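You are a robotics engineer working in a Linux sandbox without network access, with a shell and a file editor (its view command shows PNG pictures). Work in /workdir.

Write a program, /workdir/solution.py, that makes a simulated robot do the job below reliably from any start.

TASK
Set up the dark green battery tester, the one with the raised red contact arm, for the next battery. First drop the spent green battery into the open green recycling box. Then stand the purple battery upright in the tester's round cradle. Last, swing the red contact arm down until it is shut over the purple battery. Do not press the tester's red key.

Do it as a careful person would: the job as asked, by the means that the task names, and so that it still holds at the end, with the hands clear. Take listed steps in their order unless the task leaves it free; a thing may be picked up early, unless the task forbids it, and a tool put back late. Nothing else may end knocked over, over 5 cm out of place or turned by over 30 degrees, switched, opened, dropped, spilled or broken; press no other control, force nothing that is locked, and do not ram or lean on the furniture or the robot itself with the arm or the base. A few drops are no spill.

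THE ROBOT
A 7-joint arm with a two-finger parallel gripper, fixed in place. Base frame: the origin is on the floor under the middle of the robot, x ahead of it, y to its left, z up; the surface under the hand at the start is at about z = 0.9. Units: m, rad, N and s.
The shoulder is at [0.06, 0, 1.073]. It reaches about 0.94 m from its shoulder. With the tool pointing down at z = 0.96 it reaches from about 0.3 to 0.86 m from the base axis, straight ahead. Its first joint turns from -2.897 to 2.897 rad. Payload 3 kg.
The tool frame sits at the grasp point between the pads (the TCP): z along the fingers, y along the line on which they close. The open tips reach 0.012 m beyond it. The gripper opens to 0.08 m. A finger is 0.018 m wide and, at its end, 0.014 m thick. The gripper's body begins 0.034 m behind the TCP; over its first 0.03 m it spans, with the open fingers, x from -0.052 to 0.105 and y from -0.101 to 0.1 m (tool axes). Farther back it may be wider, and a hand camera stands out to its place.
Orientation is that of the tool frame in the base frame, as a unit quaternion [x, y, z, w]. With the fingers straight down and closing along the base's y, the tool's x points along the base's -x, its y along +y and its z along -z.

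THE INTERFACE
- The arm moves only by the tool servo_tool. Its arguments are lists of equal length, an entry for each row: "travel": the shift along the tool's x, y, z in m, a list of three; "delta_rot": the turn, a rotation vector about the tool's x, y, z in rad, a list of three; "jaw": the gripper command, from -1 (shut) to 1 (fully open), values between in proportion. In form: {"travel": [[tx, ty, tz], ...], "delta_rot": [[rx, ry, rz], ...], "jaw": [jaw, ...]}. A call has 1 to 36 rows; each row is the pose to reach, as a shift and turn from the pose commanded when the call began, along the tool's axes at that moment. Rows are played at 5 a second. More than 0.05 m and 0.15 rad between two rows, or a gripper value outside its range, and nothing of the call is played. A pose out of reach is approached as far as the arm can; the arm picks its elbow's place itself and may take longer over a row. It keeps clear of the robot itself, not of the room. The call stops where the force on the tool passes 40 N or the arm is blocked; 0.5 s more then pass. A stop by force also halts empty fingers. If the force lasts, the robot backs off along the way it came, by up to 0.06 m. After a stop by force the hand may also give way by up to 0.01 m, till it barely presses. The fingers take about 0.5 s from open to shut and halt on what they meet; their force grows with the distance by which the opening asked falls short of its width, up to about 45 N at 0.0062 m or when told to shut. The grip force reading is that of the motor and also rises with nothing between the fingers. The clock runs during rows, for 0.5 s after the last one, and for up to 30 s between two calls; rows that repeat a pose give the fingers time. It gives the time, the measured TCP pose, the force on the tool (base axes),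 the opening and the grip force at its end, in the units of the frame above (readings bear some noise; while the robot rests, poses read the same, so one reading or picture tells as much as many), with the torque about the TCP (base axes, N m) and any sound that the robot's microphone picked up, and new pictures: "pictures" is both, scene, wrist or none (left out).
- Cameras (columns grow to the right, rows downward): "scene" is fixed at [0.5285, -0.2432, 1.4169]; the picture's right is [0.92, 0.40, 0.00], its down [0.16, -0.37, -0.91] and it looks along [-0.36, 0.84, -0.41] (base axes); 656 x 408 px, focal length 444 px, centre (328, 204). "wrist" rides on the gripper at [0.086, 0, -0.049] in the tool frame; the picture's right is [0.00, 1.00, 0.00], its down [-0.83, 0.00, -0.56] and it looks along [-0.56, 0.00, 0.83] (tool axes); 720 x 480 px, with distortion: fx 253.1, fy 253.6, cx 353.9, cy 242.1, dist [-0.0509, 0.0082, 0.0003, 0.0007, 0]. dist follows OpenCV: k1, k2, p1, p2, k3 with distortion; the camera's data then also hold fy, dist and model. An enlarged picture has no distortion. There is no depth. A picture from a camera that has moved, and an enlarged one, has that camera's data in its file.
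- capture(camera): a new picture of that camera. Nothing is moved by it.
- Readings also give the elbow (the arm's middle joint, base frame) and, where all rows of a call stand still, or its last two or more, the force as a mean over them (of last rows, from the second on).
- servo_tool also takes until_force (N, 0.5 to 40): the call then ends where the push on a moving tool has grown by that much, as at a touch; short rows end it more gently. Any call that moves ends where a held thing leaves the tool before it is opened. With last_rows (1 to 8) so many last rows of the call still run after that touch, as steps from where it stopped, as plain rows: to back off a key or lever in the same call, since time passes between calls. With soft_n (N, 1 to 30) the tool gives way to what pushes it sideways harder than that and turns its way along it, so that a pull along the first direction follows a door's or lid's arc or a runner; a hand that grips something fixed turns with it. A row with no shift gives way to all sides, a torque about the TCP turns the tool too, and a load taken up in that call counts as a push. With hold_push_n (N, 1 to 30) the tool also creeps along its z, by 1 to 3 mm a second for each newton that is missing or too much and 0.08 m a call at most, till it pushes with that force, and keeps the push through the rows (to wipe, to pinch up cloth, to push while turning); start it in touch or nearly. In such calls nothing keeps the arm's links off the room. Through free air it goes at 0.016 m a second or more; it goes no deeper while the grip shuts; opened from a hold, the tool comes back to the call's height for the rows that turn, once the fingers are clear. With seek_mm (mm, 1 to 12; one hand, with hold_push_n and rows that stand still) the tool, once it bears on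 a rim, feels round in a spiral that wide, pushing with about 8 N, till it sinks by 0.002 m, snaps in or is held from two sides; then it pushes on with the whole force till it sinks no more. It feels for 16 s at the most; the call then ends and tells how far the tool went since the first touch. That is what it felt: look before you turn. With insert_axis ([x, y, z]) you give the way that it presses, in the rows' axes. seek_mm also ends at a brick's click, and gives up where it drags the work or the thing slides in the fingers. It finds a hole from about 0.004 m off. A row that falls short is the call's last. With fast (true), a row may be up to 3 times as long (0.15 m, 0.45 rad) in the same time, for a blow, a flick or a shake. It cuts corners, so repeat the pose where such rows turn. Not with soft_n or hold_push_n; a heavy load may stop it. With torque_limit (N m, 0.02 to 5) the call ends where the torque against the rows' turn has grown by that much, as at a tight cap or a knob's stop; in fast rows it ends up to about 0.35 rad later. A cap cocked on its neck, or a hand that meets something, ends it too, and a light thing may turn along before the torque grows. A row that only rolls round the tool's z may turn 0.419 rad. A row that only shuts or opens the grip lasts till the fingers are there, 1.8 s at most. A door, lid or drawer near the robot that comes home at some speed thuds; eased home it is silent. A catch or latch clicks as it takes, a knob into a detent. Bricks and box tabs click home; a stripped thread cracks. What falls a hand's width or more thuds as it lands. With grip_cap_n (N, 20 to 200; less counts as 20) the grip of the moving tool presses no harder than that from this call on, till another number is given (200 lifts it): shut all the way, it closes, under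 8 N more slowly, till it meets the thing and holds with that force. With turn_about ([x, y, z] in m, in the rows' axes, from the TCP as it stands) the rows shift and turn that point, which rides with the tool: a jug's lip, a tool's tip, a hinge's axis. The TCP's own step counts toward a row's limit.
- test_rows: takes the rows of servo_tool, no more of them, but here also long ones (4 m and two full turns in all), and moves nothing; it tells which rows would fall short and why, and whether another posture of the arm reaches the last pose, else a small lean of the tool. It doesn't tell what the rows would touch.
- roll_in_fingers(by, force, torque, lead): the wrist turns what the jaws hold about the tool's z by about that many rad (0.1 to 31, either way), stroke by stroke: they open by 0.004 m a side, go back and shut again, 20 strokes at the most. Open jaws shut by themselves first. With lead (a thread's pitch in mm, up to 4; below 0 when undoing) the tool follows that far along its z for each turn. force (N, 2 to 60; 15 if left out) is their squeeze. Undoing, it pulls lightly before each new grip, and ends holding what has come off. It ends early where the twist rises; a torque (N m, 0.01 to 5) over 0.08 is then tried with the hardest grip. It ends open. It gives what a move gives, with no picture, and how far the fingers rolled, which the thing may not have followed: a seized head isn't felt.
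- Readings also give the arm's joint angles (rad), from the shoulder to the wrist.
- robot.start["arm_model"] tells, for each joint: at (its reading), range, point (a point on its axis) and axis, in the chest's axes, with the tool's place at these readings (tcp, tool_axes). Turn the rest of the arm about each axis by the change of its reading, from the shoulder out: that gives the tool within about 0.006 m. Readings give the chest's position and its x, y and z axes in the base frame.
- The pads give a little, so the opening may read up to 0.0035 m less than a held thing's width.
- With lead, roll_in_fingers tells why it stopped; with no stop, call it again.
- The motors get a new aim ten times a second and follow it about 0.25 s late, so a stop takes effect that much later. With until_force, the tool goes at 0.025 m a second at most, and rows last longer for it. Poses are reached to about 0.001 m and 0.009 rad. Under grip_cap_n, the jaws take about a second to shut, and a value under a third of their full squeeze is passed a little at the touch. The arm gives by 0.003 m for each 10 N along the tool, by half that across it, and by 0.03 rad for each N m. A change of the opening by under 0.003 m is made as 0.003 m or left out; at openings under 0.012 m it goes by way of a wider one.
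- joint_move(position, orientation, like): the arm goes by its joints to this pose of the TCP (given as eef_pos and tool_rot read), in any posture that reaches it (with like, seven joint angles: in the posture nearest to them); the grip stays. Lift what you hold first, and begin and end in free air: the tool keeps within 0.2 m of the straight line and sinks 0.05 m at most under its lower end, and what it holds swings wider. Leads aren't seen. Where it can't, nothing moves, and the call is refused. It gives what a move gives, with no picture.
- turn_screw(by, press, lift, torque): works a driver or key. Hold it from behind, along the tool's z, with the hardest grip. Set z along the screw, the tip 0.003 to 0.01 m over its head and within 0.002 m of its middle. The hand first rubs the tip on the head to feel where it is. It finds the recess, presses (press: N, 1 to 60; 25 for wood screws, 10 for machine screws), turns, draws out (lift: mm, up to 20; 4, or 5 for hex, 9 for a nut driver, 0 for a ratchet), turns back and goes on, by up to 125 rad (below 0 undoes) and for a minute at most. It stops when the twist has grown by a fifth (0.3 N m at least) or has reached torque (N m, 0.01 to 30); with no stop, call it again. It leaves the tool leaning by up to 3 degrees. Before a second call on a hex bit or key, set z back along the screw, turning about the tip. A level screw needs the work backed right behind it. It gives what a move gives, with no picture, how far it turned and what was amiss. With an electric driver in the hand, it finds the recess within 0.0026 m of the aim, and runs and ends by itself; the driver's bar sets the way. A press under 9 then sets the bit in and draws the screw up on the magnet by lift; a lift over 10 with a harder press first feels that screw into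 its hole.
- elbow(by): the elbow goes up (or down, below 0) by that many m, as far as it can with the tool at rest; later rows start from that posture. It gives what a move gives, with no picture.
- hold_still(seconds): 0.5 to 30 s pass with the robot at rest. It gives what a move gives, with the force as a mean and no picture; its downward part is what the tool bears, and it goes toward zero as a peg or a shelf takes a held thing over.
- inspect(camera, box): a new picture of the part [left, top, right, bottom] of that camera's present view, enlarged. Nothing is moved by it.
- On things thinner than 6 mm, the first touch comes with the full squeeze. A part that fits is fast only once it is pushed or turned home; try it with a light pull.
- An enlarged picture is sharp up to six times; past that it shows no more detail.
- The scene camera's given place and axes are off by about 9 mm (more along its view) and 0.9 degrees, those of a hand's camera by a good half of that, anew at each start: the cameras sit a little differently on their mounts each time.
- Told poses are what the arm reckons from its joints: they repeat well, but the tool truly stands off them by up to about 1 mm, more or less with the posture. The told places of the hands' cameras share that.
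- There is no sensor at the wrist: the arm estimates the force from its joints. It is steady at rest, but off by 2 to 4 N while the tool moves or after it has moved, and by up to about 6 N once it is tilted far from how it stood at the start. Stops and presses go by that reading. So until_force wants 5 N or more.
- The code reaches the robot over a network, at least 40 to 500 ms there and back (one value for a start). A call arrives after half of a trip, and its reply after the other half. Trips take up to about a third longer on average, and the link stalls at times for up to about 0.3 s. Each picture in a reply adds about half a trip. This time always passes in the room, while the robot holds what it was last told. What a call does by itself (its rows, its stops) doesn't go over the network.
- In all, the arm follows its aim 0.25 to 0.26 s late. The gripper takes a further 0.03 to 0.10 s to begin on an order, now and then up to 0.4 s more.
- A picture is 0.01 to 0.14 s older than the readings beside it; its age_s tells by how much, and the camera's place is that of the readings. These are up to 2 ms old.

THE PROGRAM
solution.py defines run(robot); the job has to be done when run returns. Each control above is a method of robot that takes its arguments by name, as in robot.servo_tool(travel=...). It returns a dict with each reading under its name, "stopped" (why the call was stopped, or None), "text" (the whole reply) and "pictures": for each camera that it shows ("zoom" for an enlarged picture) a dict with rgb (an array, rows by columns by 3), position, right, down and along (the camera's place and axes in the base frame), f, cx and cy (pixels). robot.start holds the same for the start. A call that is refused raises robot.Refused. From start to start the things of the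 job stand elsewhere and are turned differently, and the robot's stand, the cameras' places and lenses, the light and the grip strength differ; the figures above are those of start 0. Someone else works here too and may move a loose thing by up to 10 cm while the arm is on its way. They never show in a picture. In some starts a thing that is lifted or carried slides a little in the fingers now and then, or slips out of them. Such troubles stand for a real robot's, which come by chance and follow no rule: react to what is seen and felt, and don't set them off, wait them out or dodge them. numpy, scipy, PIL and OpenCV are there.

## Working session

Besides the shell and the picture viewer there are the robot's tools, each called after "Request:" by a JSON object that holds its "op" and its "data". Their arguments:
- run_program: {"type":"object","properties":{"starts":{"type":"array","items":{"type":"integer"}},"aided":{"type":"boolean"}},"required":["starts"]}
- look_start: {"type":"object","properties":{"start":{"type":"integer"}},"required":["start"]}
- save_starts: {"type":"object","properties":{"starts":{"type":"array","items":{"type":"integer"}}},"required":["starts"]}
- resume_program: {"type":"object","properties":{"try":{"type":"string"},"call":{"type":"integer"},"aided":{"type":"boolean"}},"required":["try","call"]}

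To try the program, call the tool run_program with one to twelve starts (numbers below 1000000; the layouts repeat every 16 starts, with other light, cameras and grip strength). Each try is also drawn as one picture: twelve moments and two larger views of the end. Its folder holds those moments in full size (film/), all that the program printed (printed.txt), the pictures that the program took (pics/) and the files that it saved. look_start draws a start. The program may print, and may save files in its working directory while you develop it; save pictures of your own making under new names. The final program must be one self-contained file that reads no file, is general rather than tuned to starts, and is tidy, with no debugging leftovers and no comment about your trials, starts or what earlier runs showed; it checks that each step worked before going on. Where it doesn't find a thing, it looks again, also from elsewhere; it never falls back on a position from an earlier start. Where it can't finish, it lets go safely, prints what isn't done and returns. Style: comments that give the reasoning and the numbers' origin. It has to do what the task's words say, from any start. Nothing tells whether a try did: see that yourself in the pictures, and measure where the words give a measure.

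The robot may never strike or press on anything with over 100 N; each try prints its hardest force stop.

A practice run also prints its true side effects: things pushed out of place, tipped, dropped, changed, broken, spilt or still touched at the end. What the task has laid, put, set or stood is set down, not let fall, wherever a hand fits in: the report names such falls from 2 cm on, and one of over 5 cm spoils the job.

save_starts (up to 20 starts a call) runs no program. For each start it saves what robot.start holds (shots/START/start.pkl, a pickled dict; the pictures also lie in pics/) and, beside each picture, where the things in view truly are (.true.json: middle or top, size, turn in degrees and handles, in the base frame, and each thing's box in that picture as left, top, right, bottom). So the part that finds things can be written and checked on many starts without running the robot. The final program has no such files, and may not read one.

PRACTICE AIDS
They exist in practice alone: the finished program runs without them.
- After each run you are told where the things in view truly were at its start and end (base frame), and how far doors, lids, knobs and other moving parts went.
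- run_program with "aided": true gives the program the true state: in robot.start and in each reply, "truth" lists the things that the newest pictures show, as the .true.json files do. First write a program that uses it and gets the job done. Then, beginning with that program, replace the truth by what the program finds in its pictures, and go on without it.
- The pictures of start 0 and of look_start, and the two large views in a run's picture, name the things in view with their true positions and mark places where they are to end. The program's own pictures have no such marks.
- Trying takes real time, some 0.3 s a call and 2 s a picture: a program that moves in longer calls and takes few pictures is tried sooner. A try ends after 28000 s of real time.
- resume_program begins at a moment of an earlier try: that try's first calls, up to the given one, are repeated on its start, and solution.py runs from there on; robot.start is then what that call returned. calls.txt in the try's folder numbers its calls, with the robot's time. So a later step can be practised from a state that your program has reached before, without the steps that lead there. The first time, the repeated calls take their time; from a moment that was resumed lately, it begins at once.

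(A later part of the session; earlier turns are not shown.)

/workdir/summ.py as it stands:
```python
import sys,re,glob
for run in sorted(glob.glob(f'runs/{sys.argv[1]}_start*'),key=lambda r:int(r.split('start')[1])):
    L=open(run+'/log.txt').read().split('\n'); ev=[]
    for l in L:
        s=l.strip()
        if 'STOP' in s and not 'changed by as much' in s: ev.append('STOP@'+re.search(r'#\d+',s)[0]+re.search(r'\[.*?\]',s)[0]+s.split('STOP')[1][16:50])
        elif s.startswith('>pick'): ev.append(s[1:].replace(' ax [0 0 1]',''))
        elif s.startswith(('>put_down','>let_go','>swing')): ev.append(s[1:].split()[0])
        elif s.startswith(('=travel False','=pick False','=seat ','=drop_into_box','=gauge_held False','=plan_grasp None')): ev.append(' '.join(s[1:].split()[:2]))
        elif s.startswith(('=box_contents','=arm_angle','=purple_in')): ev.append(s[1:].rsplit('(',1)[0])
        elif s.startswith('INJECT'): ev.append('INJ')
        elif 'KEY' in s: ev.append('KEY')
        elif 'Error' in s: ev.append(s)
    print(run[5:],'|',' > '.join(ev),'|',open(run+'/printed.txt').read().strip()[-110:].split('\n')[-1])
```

Request:
{"op": "run_program", "data": {"starts": [3028,3029,3030,3031,3032,3033,3034,3035], "aided": true}}

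```text
start 3028: the program ran to its end; ended at 335 s after 260 calls; force stops 0; side effects: none; picture: runs/031_start3028/film.png
truly, at the start (base frame, m): battery middle [0.267, 0.536, 0.965], turned -135.0 degrees; battery recycling box middle [0.492, 0.53, 0.965], turned -45.0 degrees; battery middle [0.303, 0.129, 0.93], turned -66.0 degrees; battery cradle top [0.267, 0.536, 0.935], turned -45.0 degrees; battery tester contact arm middle [0.307, 0.576, 1.052], turned to 105.0 degrees (shut 0.0, open 105.0); light bulb middle [0.494, 0.168, 0.956], turned -135.0 degrees; light bulb middle [0.437, 0.225, 0.956], turned -135.0 degrees; light bulb middle [0.38, 0.281, 0.956], turned -135.0 degrees; paint tin middle [0.508, -0.016, 0.956], turned -45.0 degrees; paint tin middle [0.593, 0.069, 0.956], turned -45.0 degrees; bulb test key middle [0.55, 0.274, 0.957], slid to -0.0 (shut 0.0, open 0.003)
truly, at the end (base frame, m): battery recycling box middle [0.491, 0.529, 0.965], turned -45.0 degrees; battery middle [0.268, 0.537, 0.965], turned 96.0 degrees; battery cradle top [0.267, 0.536, 0.935], turned -45.0 degrees; battery tester contact arm middle [0.262, 0.531, 1.005], turned to 1.4 degrees (shut 0.0, open 105.0); battery test key middle [0.304, 0.46, 0.942], slid to -0.0 (shut 0.0, open 0.003); light bulb middle [0.38, 0.281, 0.956], turned -135.0 degrees; soap press lever middle [0.042, 0.65, 1.217], turned to -0.0 degrees (shut 0.0, open 55.0); soap bar middle [0.05, 0.414, 0.913], turned -45.0 degrees; light bulb middle [0.437, 0.225, 0.956], turned -135.0 degrees; soap press ram middle [0.069, 0.677, 1.051], slid to 0.0 (shut 0.0, open 0.037); soap press punch middle [0.069, 0.677, 1.001], slid to -0.0 (shut 0.0, open 0.01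); soap bar middle [-0.028, 0.491, 0.913], turned -45.0 degrees; light bulb middle [0.494, 0.168, 0.956], turned -135.0 degrees; bulb test key middle [0.55, 0.274, 0.957], slid to -0.0 (shut 0.0, open 0.003)
truly, parts that move: battery tester contact arm turns from 0 (shut) to 105 (open) degrees: 105 at the start, 1.3 to 105 on the way, 1.4 at the end; bulb test key slides from 0 (shut) to 3 (open) mm: -0 at the start, -0 to -0 on the way, -0 at the end; battery test key slides from 0 (shut) to 3 (open) mm: -0 at the start, -0 to -0 on the way, -0 at the end; soap press lever turns from 0 (shut) to 55 (open) degrees: -0 at the start, -0 to -0 on the way, -0 at the end; soap press ram slides from 0 (shut) to 37 (open) mm: 0 at the start, 0 to 0 on the way, 0 at the end; soap press punch slides from 0 (shut) to 10 (open) mm: -0 at the start, -0 to -0 on the way, -0 at the end
Done.

start 3029: the program ran to its end; ended at 525 s after 361 calls; force stops 1, the hardest at 40 N; side effects: none; picture: runs/031_start3029/film.png
truly, at the start (base frame, m): battery middle [0.618, 0.14, 0.965], turned 180.0 degrees; battery recycling box middle [0.764, 0.029, 0.965], turned 70.0 degrees; battery middle [0.373, -0.18, 0.93], turned 34.0 degrees; battery cradle top [0.618, 0.14, 0.935], turned -90.0 degrees; battery tester contact arm middle [0.674, 0.14, 1.052], turned to 105.0 degrees (shut 0.0, open 105.0); light bulb middle [0.518, -0.12, 0.956], turned 180.0 degrees; light bulb middle [0.518, -0.2, 0.956], turned 180.0 degrees; battery test key middle [0.59, 0.06, 0.942], slid to -0.0 (shut 0.0, open 0.003); soap press lever middle [0.54, 0.38, 1.217], turned to -0.0 degrees (shut 0.0, open 55.0)
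truly, at the end (base frame, m): battery recycling box middle [0.761, 0.03, 0.965], turned 70.0 degrees; battery middle [0.618, 0.14, 0.965], turned 28.0 degrees; battery cradle top [0.618, 0.14, 0.935], turned -90.0 degrees; battery tester contact arm middle [0.674, 0.14, 1.052], turned to 105.0 degrees (shut 0.0, open 105.0); battery test key middle [0.59, 0.06, 0.942], slid to -0.0 (shut 0.0, open 0.003); light bulb middle [0.518, -0.12, 0.956], turned 180.0 degrees; soap press lever middle [0.54, 0.38, 1.217], turned to -0.0 degrees (shut 0.0, open 55.0); light bulb middle [0.518, -0.2, 0.956], turned 180.0 degrees; soap press ram middle [0.578, 0.38, 1.051], slid to 0.0 (shut 0.0, open 0.037); soap bar middle [0.378, 0.272, 0.913], turned -90.0 degrees; soap press punch middle [0.578, 0.38, 1.001], slid to -0.0 (shut 0.0, open 0.01); light bulb middle [0.518, -0.28, 0.956], turned 180.0 degrees; bulb test key middle [0.633, -0.245, 0.957], slid to -0.0 (shut 0.0, open 0.003)
truly, parts that move: battery tester contact arm turns from 0 (shut) to 105 (open) degrees: 105 at the start, 105 to 105 on the way, 105 at the end; battery test key slides from 0 (shut) to 3 (open) mm: -0 at the start, -0 to -0 on the way, -0 at the end; soap press lever turns from 0 (shut) to 55 (open) degrees: -0 at the start, -0 to -0 on the way, -0 at the end; soap press ram slides from 0 (shut) to 37 (open) mm: 0 at the start, 0 to 0 on the way, 0 at the end; soap press punch slides from 0 (shut) to 10 (open) mm: -0 at the start, -0 to -0 on the way, -0 at the end; bulb test key slides from 0 (shut) to 3 (open) mm: -0 at the start, -0 to -0 on the way, -0 at the end; engraver start key slides from 0 (shut) to 3 (open) mm: -0 at the start, -0 to -0 on the way, -0 at the end; engraver quill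 slides from 0 (shut) to 6 (open) mm: -0 at the start, -0 to -0 on the way, -0 at the end
Stopped: the purple battery could not be seated.
Not done: stand the purple battery in the cradle; shut the contact arm.

start 3030: the program ran to its end; ended at 59 s after 46 calls; force stops 0; side effects: none; picture: runs/031_start3030/film.png
truly, at the start (base frame, m): battery middle [0.267, 0.536, 0.965], turned -135.0 degrees; battery recycling box middle [0.44, 0.57, 0.965], turned -129.0 degrees; battery middle [0.311, 0.303, 0.93], turned -145.0 degrees; battery cradle top [0.267, 0.536, 0.935], turned -45.0 degrees; battery tester contact arm middle [0.307, 0.576, 1.052], turned to 105.0 degrees (shut 0.0, open 105.0); soap press lever middle [0.042, 0.65, 1.217], turned to -0.0 degrees (shut 0.0, open 55.0); soap press ram middle [0.069, 0.677, 1.051], slid to 0.0 (shut 0.0, open 0.037); soap press punch middle [0.069, 0.677, 1.001], slid to -0.0 (shut 0.0, open 0.01); soap bar middle [-0.012, 0.476, 0.913], turned -45.0 degrees; soap bar middle [-0.09, 0.554, 0.913], turned -45.0 degrees; duster middle [0.207, 0.867, 1.309], its own corners [[0.125, 0.938, 1.238], [0.271, 0.789, 1.242], [0.284, 0.801, 1.24], [0.139, 0.95, 1.242]], 13% lying open; battery test key middle [0.304, 0.46, 0.942], slid to -0.0 (shut 0.0, open 0.003)
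truly, at the end (base frame, m): battery middle [0.474, 0.439, 0.92], turned -135.0 degrees; battery recycling box middle [0.441, 0.57, 0.965], turned -129.0 degrees; battery middle [0.311, 0.303, 0.93], turned -145.0 degrees; battery cradle top [0.267, 0.536, 0.935], turned -45.0 degrees; battery tester contact arm middle [0.307, 0.576, 1.052], turned to 105.0 degrees (shut 0.0, open 105.0); battery test key middle [0.304, 0.46, 0.942], slid to -0.0 (shut 0.0, open 0.003); light bulb middle [0.38, 0.281, 0.956], turned -135.0 degrees; soap press lever middle [0.042, 0.65, 1.217], turned to -0.0 degrees (shut 0.0, open 55.0); light bulb middle [0.437, 0.225, 0.956], turned -135.0 degrees; soap press ram middle [0.069, 0.677, 1.051], slid to 0.0 (shut 0.0, open 0.037); soap bar middle [-0.012, 0.476, 0.913], turned -45.0 degrees; soap press punch middle [0.069, 0.677, 1.001], slid to -0.0 (shut 0.0, open 0.01); light bulb middle [0.494, 0.168, 0.956], turned -135.0 degrees; bulb test key middle [0.55, 0.274, 0.957], slid to -0.0 (shut 0.0, open 0.003)
truly, parts that move: battery tester contact arm turns from 0 (shut) to 105 (open) degrees: 105 at the start, 105 to 105 on the way, 105 at the end; soap press lever turns from 0 (shut) to 55 (open) degrees: -0 at the start, -0 to -0 on the way, -0 at the end; soap press ram slides from 0 (shut) to 37 (open) mm: 0 at the start, 0 to 0 on the way, 0 at the end; soap press punch slides from 0 (shut) to 10 (open) mm: -0 at the start, -0 to -0 on the way, -0 at the end; battery test key slides from 0 (shut) to 3 (open) mm: -0 at the start, -0 to -0 on the way, -0 at the end; bulb test key slides from 0 (shut) to 3 (open) mm: -0 at the start, -0 to -0 on the way, -0 at the end
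Stopped: the green battery can't be taken from where it is.
Not done: drop the green battery into the box; stand the purple battery in the cradle; shut the contact arm.

start 3031: the program ran to its end; ended at 150 s after 110 calls; force stops 0; side effects: cell on the floor; picture: runs/031_start3031/film.png
truly, at the start (base frame, m): battery middle [0.267, 0.536, 0.965], turned -135.0 degrees; battery recycling box middle [0.486, 0.517, 0.965], turned 105.0 degrees; battery middle [0.217, 0.286, 0.93], turned 131.0 degrees; battery cradle top [0.267, 0.536, 0.935], turned -45.0 degrees; battery tester contact arm middle [0.307, 0.576, 1.052], turned to 105.0 degrees (shut 0.0, open 105.0); soap press lever middle [0.042, 0.65, 1.217], turned to -0.0 degrees (shut 0.0, open 55.0); soap press ram middle [0.069, 0.677, 1.051], slid to 0.0 (shut 0.0, open 0.037); soap press punch middle [0.069, 0.677, 1.001], slid to -0.0 (shut 0.0, open 0.01); battery test key middle [0.304, 0.46, 0.942], slid to -0.0 (shut 0.0, open 0.003); duster middle [0.207, 0.867, 1.309], its own corners [[0.125, 0.938, 1.238], [0.271, 0.789, 1.242], [0.284, 0.801, 1.24], [0.139, 0.95, 1.242]], 13% lying open; soap bar middle [0.011, 0.453, 0.913], turned -45.0 degrees; light bulb middle [0.38, 0.281, 0.956], turned -135.0 degrees
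truly, at the end (base frame, m): battery recycling box middle [0.483, 0.516, 0.965], turned 105.0 degrees; battery middle [-1.05, 0.814, 0.017], turned 99.0 degrees; battery cradle top [0.267, 0.536, 0.935], turned -45.0 degrees; battery tester contact arm middle [0.307, 0.576, 1.052], turned to 105.0 degrees (shut 0.0, open 105.0); battery test key middle [0.304, 0.46, 0.942], slid to -0.0 (shut 0.0, open 0.003); light bulb middle [0.38, 0.281, 0.956], turned -135.0 degrees; soap press lever middle [0.042, 0.65, 1.217], turned to -0.0 degrees (shut 0.0, open 55.0); light bulb middle [0.437, 0.225, 0.956], turned -135.0 degrees; soap press ram middle [0.069, 0.677, 1.051], slid to 0.0 (shut 0.0, open 0.037); soap bar middle [0.011, 0.453, 0.913], turned -45.0 degrees; soap press punch middle [0.069, 0.677, 1.001], slid to -0.0 (shut 0.0, open 0.01); light bulb middle [0.494, 0.168, 0.956], turned -135.0 degrees; bulb test key middle [0.55, 0.274, 0.957], slid to -0.0 (shut 0.0, open 0.003); soap bar middle [-0.067, 0.531, 0.913], turned -45.0 degrees
truly, parts that move: battery tester contact arm turns from 0 (shut) to 105 (open) degrees: 105 at the start, 105 to 105 on the way, 105 at the end; soap press lever turns from 0 (shut) to 55 (open) degrees: -0 at the start, -0 to -0 on the way, -0 at the end; soap press ram slides from 0 (shut) to 37 (open) mm: 0 at the start, 0 to 0 on the way, 0 at the end; soap press punch slides from 0 (shut) to 10 (open) mm: -0 at the start, -0 to -0 on the way, -0 at the end; battery test key slides from 0 (shut) to 3 (open) mm: -0 at the start, -0 to -0 on the way, -0 at the end; bulb test key slides from 0 (shut) to 3 (open) mm: -0 at the start, -0 to -0 on the way, -0 at the end
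Stopped: the purple battery is not to be seen.
Not done: stand the purple battery in the cradle; shut the contact arm.

start 3032: the program ran to its end; ended at 66 s after 43 calls; force stops 0; side effects: none; picture: runs/031_start3032/film.png
truly, at the start (base frame, m): battery middle [0.267, 0.536, 0.965], turned -135.0 degrees; battery recycling box middle [0.355, 0.658, 0.965], turned 142.0 degrees; battery middle [0.271, 0.278, 0.93], turned -39.0 degrees; battery cradle top [0.267, 0.536, 0.935], turned -45.0 degrees; battery tester contact arm middle [0.307, 0.576, 1.052], turned to 105.0 degrees (shut 0.0, open 105.0); soap press lever middle [0.042, 0.65, 1.217], turned to -0.0 degrees (shut 0.0, open 55.0); battery test key middle [0.304, 0.46, 0.942], slid to -0.0 (shut 0.0, open 0.003); light bulb middle [0.38, 0.281, 0.956], turned -135.0 degrees; soap press ram middle [0.069, 0.677, 1.051], slid to 0.0 (shut 0.0, open 0.037)
truly, at the end (base frame, m): battery middle [0.258, 0.682, 0.917], turned -142.0 degrees; battery recycling box middle [0.36, 0.673, 0.965], turned 131.0 degrees; battery middle [0.271, 0.278, 0.93], turned -39.0 degrees; battery cradle top [0.267, 0.536, 0.935], turned -45.0 degrees; battery tester contact arm middle [0.307, 0.576, 1.052], turned to 105.0 degrees (shut 0.0, open 105.0); battery test key middle [0.304, 0.46, 0.942], slid to -0.0 (shut 0.0, open 0.003); light bulb middle [0.38, 0.281, 0.956], turned -135.0 degrees; soap press lever middle [0.042, 0.65, 1.217], turned to -0.0 degrees (shut 0.0, open 55.0); light bulb middle [0.437, 0.225, 0.956], turned -135.0 degrees; soap press ram middle [0.069, 0.677, 1.051], slid to 0.0 (shut 0.0, open 0.037); soap press punch middle [0.069, 0.677, 1.001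], slid to -0.0 (shut 0.0, open 0.01); light bulb middle [0.494, 0.168, 0.956], turned -135.0 degrees; bulb test key middle [0.55, 0.274, 0.957], slid to -0.0 (shut 0.0, open 0.003); soap bar middle [-0.062, 0.525, 0.913], turned -45.0 degrees
truly, parts that move: battery tester contact arm turns from 0 (shut) to 105 (open) degrees: 105 at the start, 105 to 105 on the way, 105 at the end; soap press lever turns from 0 (shut) to 55 (open) degrees: -0 at the start, -0 to -0 on the way, -0 at the end; battery test key slides from 0 (shut) to 3 (open) mm: -0 at the start, -0 to -0 on the way, -0 at the end; soap press ram slides from 0 (shut) to 37 (open) mm: 0 at the start, 0 to 0 on the way, 0 at the end; soap press punch slides from 0 (shut) to 10 (open) mm: -0 at the start, -0 to -0 on the way, -0 at the end; bulb test key slides from 0 (shut) to 3 (open) mm: -0 at the start, -0 to -0 on the way, -0 at the end
Stopped: the green battery can't be taken from where it is.
Not done: drop the green battery into the box; stand the purple battery in the cradle; shut the contact arm.

start 3033: the program ran to its end; ended at 43 s after 43 calls; force stops 0; side effects: none; picture: runs/031_start3033/film.png
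truly, at the start (base frame, m): battery middle [0.303, 0.501, 0.965], turned -135.0 degrees; battery recycling box middle [0.501, 0.511, 0.965], turned -146.0 degrees; battery middle [0.361, 0.026, 0.93], turned -26.0 degrees; battery cradle top [0.303, 0.501, 0.935], turned -45.0 degrees; battery tester contact arm middle [0.342, 0.54, 1.052], turned to 105.0 degrees (shut 0.0, open 105.0); battery test key middle [0.339, 0.424, 0.942], slid to -0.0 (shut 0.0, open 0.003); light bulb middle [0.416, 0.246, 0.956], turned -135.0 degrees; soap press lever middle [0.078, 0.615, 1.217], turned to -0.0 degrees (shut 0.0, open 55.0); soap bar middle [0.093, 0.371, 0.913], turned -45.0 degrees; light bulb middle [0.472, 0.19, 0.956], turned -135.0 degrees; soap press ram middle [0.105, 0.642, 1.051], slid to 0.0 (shut 0.0, open 0.037); soap bar middle [0.015, 0.449, 0.913], turned -45.0 degrees; soap press punch middle [0.105, 0.642, 1.001], slid to -0.0 (shut 0.0, open 0.01); light bulb middle [0.529, 0.133, 0.956], turned -135.0 degrees
truly, at the end (base frame, m): battery middle [0.44, 0.465, 0.924], turned -141.0 degrees; battery recycling box middle [0.509, 0.509, 0.965], turned -141.0 degrees; battery middle [0.361, 0.026, 0.93], turned -26.0 degrees; battery cradle top [0.303, 0.501, 0.935], turned -45.0 degrees; battery tester contact arm middle [0.342, 0.54, 1.052], turned to 105.0 degrees (shut 0.0, open 105.0); battery test key middle [0.339, 0.424, 0.942], slid to -0.0 (shut 0.0, open 0.003); light bulb middle [0.416, 0.246, 0.956], turned -135.0 degrees; soap press lever middle [0.078, 0.615, 1.217], turned to -0.0 degrees (shut 0.0, open 55.0); soap bar middle [0.093, 0.371, 0.913], turned -45.0 degrees; light bulb middle [0.472, 0.19, 0.956], turned -135.0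 degrees; soap press ram middle [0.105, 0.642, 1.051], slid to 0.0 (shut 0.0, open 0.037); soap press punch middle [0.105, 0.642, 1.001], slid to -0.0 (shut 0.0, open 0.01); soap bar middle [0.015, 0.449, 0.913], turned -45.0 degrees; light bulb middle [0.529, 0.133, 0.956], turned -135.0 degrees; bulb test key middle [0.585, 0.239, 0.957], slid to -0.0 (shut 0.0, open 0.003)
truly, parts that move: battery tester contact arm turns from 0 (shut) to 105 (open) degrees: 105 at the start, 105 to 105 on the way, 105 at the end; battery test key slides from 0 (shut) to 3 (open) mm: -0 at the start, -0 to -0 on the way, -0 at the end; soap press lever turns from 0 (shut) to 55 (open) degrees: -0 at the start, -0 to -0 on the way, -0 at the end; soap press ram slides from 0 (shut) to 37 (open) mm: 0 at the start, 0 to 0 on the way, 0 at the end; soap press punch slides from 0 (shut) to 10 (open) mm: -0 at the start, -0 to -0 on the way, -0 at the end; bulb test key slides from 0 (shut) to 3 (open) mm: -0 at the start, -0 to -0 on the way, -0 at the end
Stopped: the green battery can't be taken from where it is.
Not done: drop the green battery into the box; stand the purple battery in the cradle; shut the contact arm.

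start 3034: the program ran to its end; ended at 17 s after 53 calls; force stops 0; side effects: none; picture: runs/031_start3034/film.png
truly, at the start (base frame, m): battery middle [0.16, 0.618, 0.965], turned -90.0 degrees; battery recycling box middle [0.157, 0.77, 0.965], turned -2.0 degrees; battery middle [0.418, 0.326, 0.93], turned 58.0 degrees; battery cradle top [0.16, 0.618, 0.935], turned 0.0 degrees; battery tester contact arm middle [0.16, 0.674, 1.052], turned to 105.0 degrees (shut 0.0, open 105.0); soap press lever middle [-0.08, 0.54, 1.217], turned to -0.0 degrees (shut 0.0, open 55.0); soap press ram middle [-0.08, 0.578, 1.051], slid to 0.0 (shut 0.0, open 0.037); duster middle [-0.117, 0.809, 1.309], its own corners [[-0.225, 0.802, 1.238], [-0.016, 0.799, 1.242], [-0.016, 0.817, 1.24], [-0.223, 0.82, 1.242]], 13% lying open; soap press punch middle [-0.08, 0.578, 1.001], slid to -0.0 (shut 0.0, open 0.01); engraver head middle [-0.35, 0.639, 1.067], slid to 0.1 (shut -0.05, open 0.105); engraver quill middle [-0.35, 0.578, 1.014], slid to -0.0 (shut 0.0, open 0.006); duster middle [-0.378, 0.809, 1.309], its own corners [[-0.484, 0.801, 1.233], [-0.28, 0.799, 1.247], [-0.279, 0.818, 1.237], [-0.485, 0.812, 1.249]], 13% lying open; engraver start key middle [-0.34, 0.518, 0.977], slid to -0.0 (shut 0.0, open 0.003); engraver guard middle [-0.45, 0.605, 1.071], turned to -0.0 degrees (shut 0.0, open 95.0); soap bar middle [-0.033, 0.378, 0.913], turned 0.0 degrees
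truly, at the end (base frame, m): battery middle [0.16, 0.618, 0.965], turned -90.0 degrees; battery recycling box middle [0.157, 0.77, 0.965], turned -2.0 degrees; battery middle [0.418, 0.326, 0.93], turned 58.0 degrees; battery cradle top [0.16, 0.618, 0.935], turned 0.0 degrees; battery tester contact arm middle [0.16, 0.674, 1.052], turned to 105.0 degrees (shut 0.0, open 105.0); soap press lever middle [-0.08, 0.54, 1.217], turned to -0.0 degrees (shut 0.0, open 55.0); soap press ram middle [-0.08, 0.578, 1.051], slid to 0.0 (shut 0.0, open 0.037); duster middle [-0.117, 0.809, 1.309], its own corners [[-0.225, 0.802, 1.238], [-0.016, 0.799, 1.242], [-0.016, 0.817, 1.24], [-0.223, 0.82, 1.242]], 13% lying open; engraver head middle [-0.35, 0.639, 1.067], slid to 0.1 (shut -0.05, open 0.105); soap press punch middle [-0.08, 0.578, 1.001], slid to -0.0 (shut 0.0, open 0.01); engraver quill middle [-0.35, 0.578, 1.014], slid to -0.0 (shut 0.0, open 0.006); duster middle [-0.378, 0.809, 1.309], its own corners [[-0.484, 0.801, 1.233], [-0.28, 0.799, 1.247], [-0.279, 0.818, 1.237], [-0.485, 0.812, 1.249]], 13% lying open; engraver guard middle [-0.45, 0.605, 1.071], turned to -0.0 degrees (shut 0.0, open 95.0); engraver start key middle [-0.34, 0.518, 0.977], slid to -0.0 (shut 0.0, open 0.003); soap bar middle [-0.033, 0.378, 0.913], turned 0.0 degrees
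truly, parts that move: battery tester contact arm turns from 0 (shut) to 105 (open) degrees: 105 at the start, 105 to 105 on the way, 105 at the end; soap press lever turns from 0 (shut) to 55 (open) degrees: -0 at the start, -0 to -0 on the way, -0 at the end; soap press ram slides from 0 (shut) to 37 (open) mm: 0 at the start, 0 to 0 on the way, 0 at the end; soap press punch slides from 0 (shut) to 10 (open) mm: -0 at the start, -0 to -0 on the way, -0 at the end; engraver head slides from -50 (shut) to 105 (open) mm: 100 at the start, 100 to 100 on the way, 100 at the end; engraver quill slides from 0 (shut) to 6 (open) mm: -0 at the start, -0 to -0 on the way, -0 at the end; engraver start key slides from 0 (shut) to 3 (open) mm: -0 at the start, -0 to -0 on the way, -0 at the end; engraver guard turns from 0 (shut) to 95 (open) degrees: -0 at the start, -0 to -0 on the way, -0 at the end
Stopped: the arm finds no clear way to the tester.
Not done: find the tester; drop the green battery into the box; stand the purple battery in the cradle; shut the contact arm.

start 3035: the program ran to its end; ended at 182 s after 144 calls; force stops 0; side effects: none; picture: runs/031_start3035/film.png
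truly, at the start (base frame, m): battery middle [0.303, 0.501, 0.965], turned -135.0 degrees; battery recycling box middle [0.488, 0.536, 0.965], turned -37.0 degrees; battery middle [0.286, 0.317, 0.93], turned 131.0 degrees; battery cradle top [0.303, 0.501, 0.935], turned -45.0 degrees; battery tester contact arm middle [0.342, 0.54, 1.052], turned to 105.0 degrees (shut 0.0, open 105.0); light bulb middle [0.416, 0.246, 0.956], turned -135.0 degrees; light bulb middle [0.472, 0.19, 0.956], turned -135.0 degrees; battery test key middle [0.339, 0.424, 0.942], slid to -0.0 (shut 0.0, open 0.003); light bulb middle [0.529, 0.133, 0.956], turned -135.0 degrees; bulb test key middle [0.585, 0.239, 0.957], slid to -0.0 (shut 0.0, open 0.003)
truly, at the end (base frame, m): battery recycling box middle [0.483, 0.527, 0.965], turned -35.0 degrees; battery middle [0.303, 0.502, 0.965], turned -26.0 degrees; battery cradle top [0.303, 0.501, 0.935], turned -45.0 degrees; battery tester contact arm middle [0.298, 0.496, 1.005], turned to 1.4 degrees (shut 0.0, open 105.0); battery test key middle [0.339, 0.424, 0.942], slid to -0.0 (shut 0.0, open 0.003); light bulb middle [0.416, 0.246, 0.956], turned -135.0 degrees; soap press lever middle [0.078, 0.615, 1.217], turned to -0.0 degrees (shut 0.0, open 55.0); light bulb middle [0.472, 0.19, 0.956], turned -135.0 degrees; soap bar middle [0.054, 0.409, 0.913], turned -45.0 degrees; soap press ram middle [0.105, 0.642, 1.051], slid to 0.0 (shut 0.0, open 0.037); soap press punch middle [0.105, 0.642, 1.001], slid to -0.0 (shut 0.0, open 0.01); light bulb middle [0.529, 0.133, 0.956], turned -135.0 degrees; bulb test key middle [0.585, 0.239, 0.957], slid to -0.0 (shut 0.0, open 0.003); soap bar middle [-0.023, 0.487, 0.913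], turned -45.0 degrees
truly, parts that move: battery tester contact arm turns from 0 (shut) to 105 (open) degrees: 105 at the start, 1.3 to 105 on the way, 1.4 at the end; battery test key slides from 0 (shut) to 3 (open) mm: -0 at the start, -0 to -0 on the way, -0 at the end; bulb test key slides from 0 (shut) to 3 (open) mm: -0 at the start, -0 to -0 on the way, -0 at the end; soap press lever turns from 0 (shut) to 55 (open) degrees: -0 at the start, -0 to -0 on the way, -0 at the end; soap press ram slides from 0 (shut) to 37 (open) mm: 0 at the start, 0 to 0 on the way, 0 at the end; soap press punch slides from 0 (shut) to 10 (open) mm: -0 at the start, -0 to -0 on the way, -0 at the end
Done.
```

```bash
cd /workdir; ls; ls runs | tail -20; cat s2.sh; cat build.sh; wc -l src/*
```

```text
__pycache__
aided1.py
bat.pkl
boxset.pkl
build.sh
core.py
crops.py
devtail.py
fk.py
greenset.pkl
hsv.pkl
inj.sh
inject.py
inject_old.py
inject_tight.py
injt.sh
lay.py
lib0.py
mont.py
ov.py
ovb.py
ovl.py
pics
pics.py
post.py
rect.py
runs
s2.sh
sh.sh
sheet.py
shots
solution.py
src
src_v1
src_v2
src_v3
st.py
start0
summ.py
t_band.py
t_bat.py
t_bend.py
t_box.py
t_box2.py
t_box3.py
t_box4.py
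t_cal.py
t_first.py
t_fp.py
t_g2.py
t_g3.py
t_g3x.py
t_g4.py
t_g5.py
t_gauge.py
t_green.py
t_hsv.py
t_lab.py
t_map.py
t_ov.py
t_route.py
t_s.py
t_seated.py
t_spot.py
t_start.py
t_things.py
tab.py
v
026_start42
027_start3018
028_start3018
029_start3018
030_start3020
030_start3021
030_start3022
030_start3023
030_start3024
030_start3025
030_start3026
030_start3027
031_start3028
031_start3029
031_start3030
031_start3031
031_start3032
031_start3033
031_start3034
031_start3035
python3 summ.py $1 | sed 's/pick green B(\[0 0 0.965\])/G/g; s/drop_into_box True/drop/; s/box_contents/bc/g; s/ > let_go | Done./ DONE/; s/: the held thing left the tool; t/ LEFT/g; s/: it sank and bears again, or is/ SEEK/g; s/ > travel False > seat False > let_go//g; s/ > travel False > drop_into_box False > let_go//g; s/pick purple B/P/g; s/pick green B/G/g; s/ > swing > arm_angle ([^)]*)//; s/plan_grasp None > pick False > let_go/NOGRASP/g' | cut -c1-${2:-520}
#!/bin/bash
# build.sh [dev]: assemble solution.py from src; "dev" appends the recording wrapper
cd /workdir; cat src/*.py > core.py; cp core.py solution.py
[ "$1" = dev ] && cat devtail.py >> solution.py
python3 -m py_compile solution.py
   29 src/00_head.py
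  175 src/10_camera.py
  116 src/20_tester.py
  264 src/30_things.py
  155 src/40_hand.py
  174 src/50_room.py
  565 src/60_job.py
 1478 total
```

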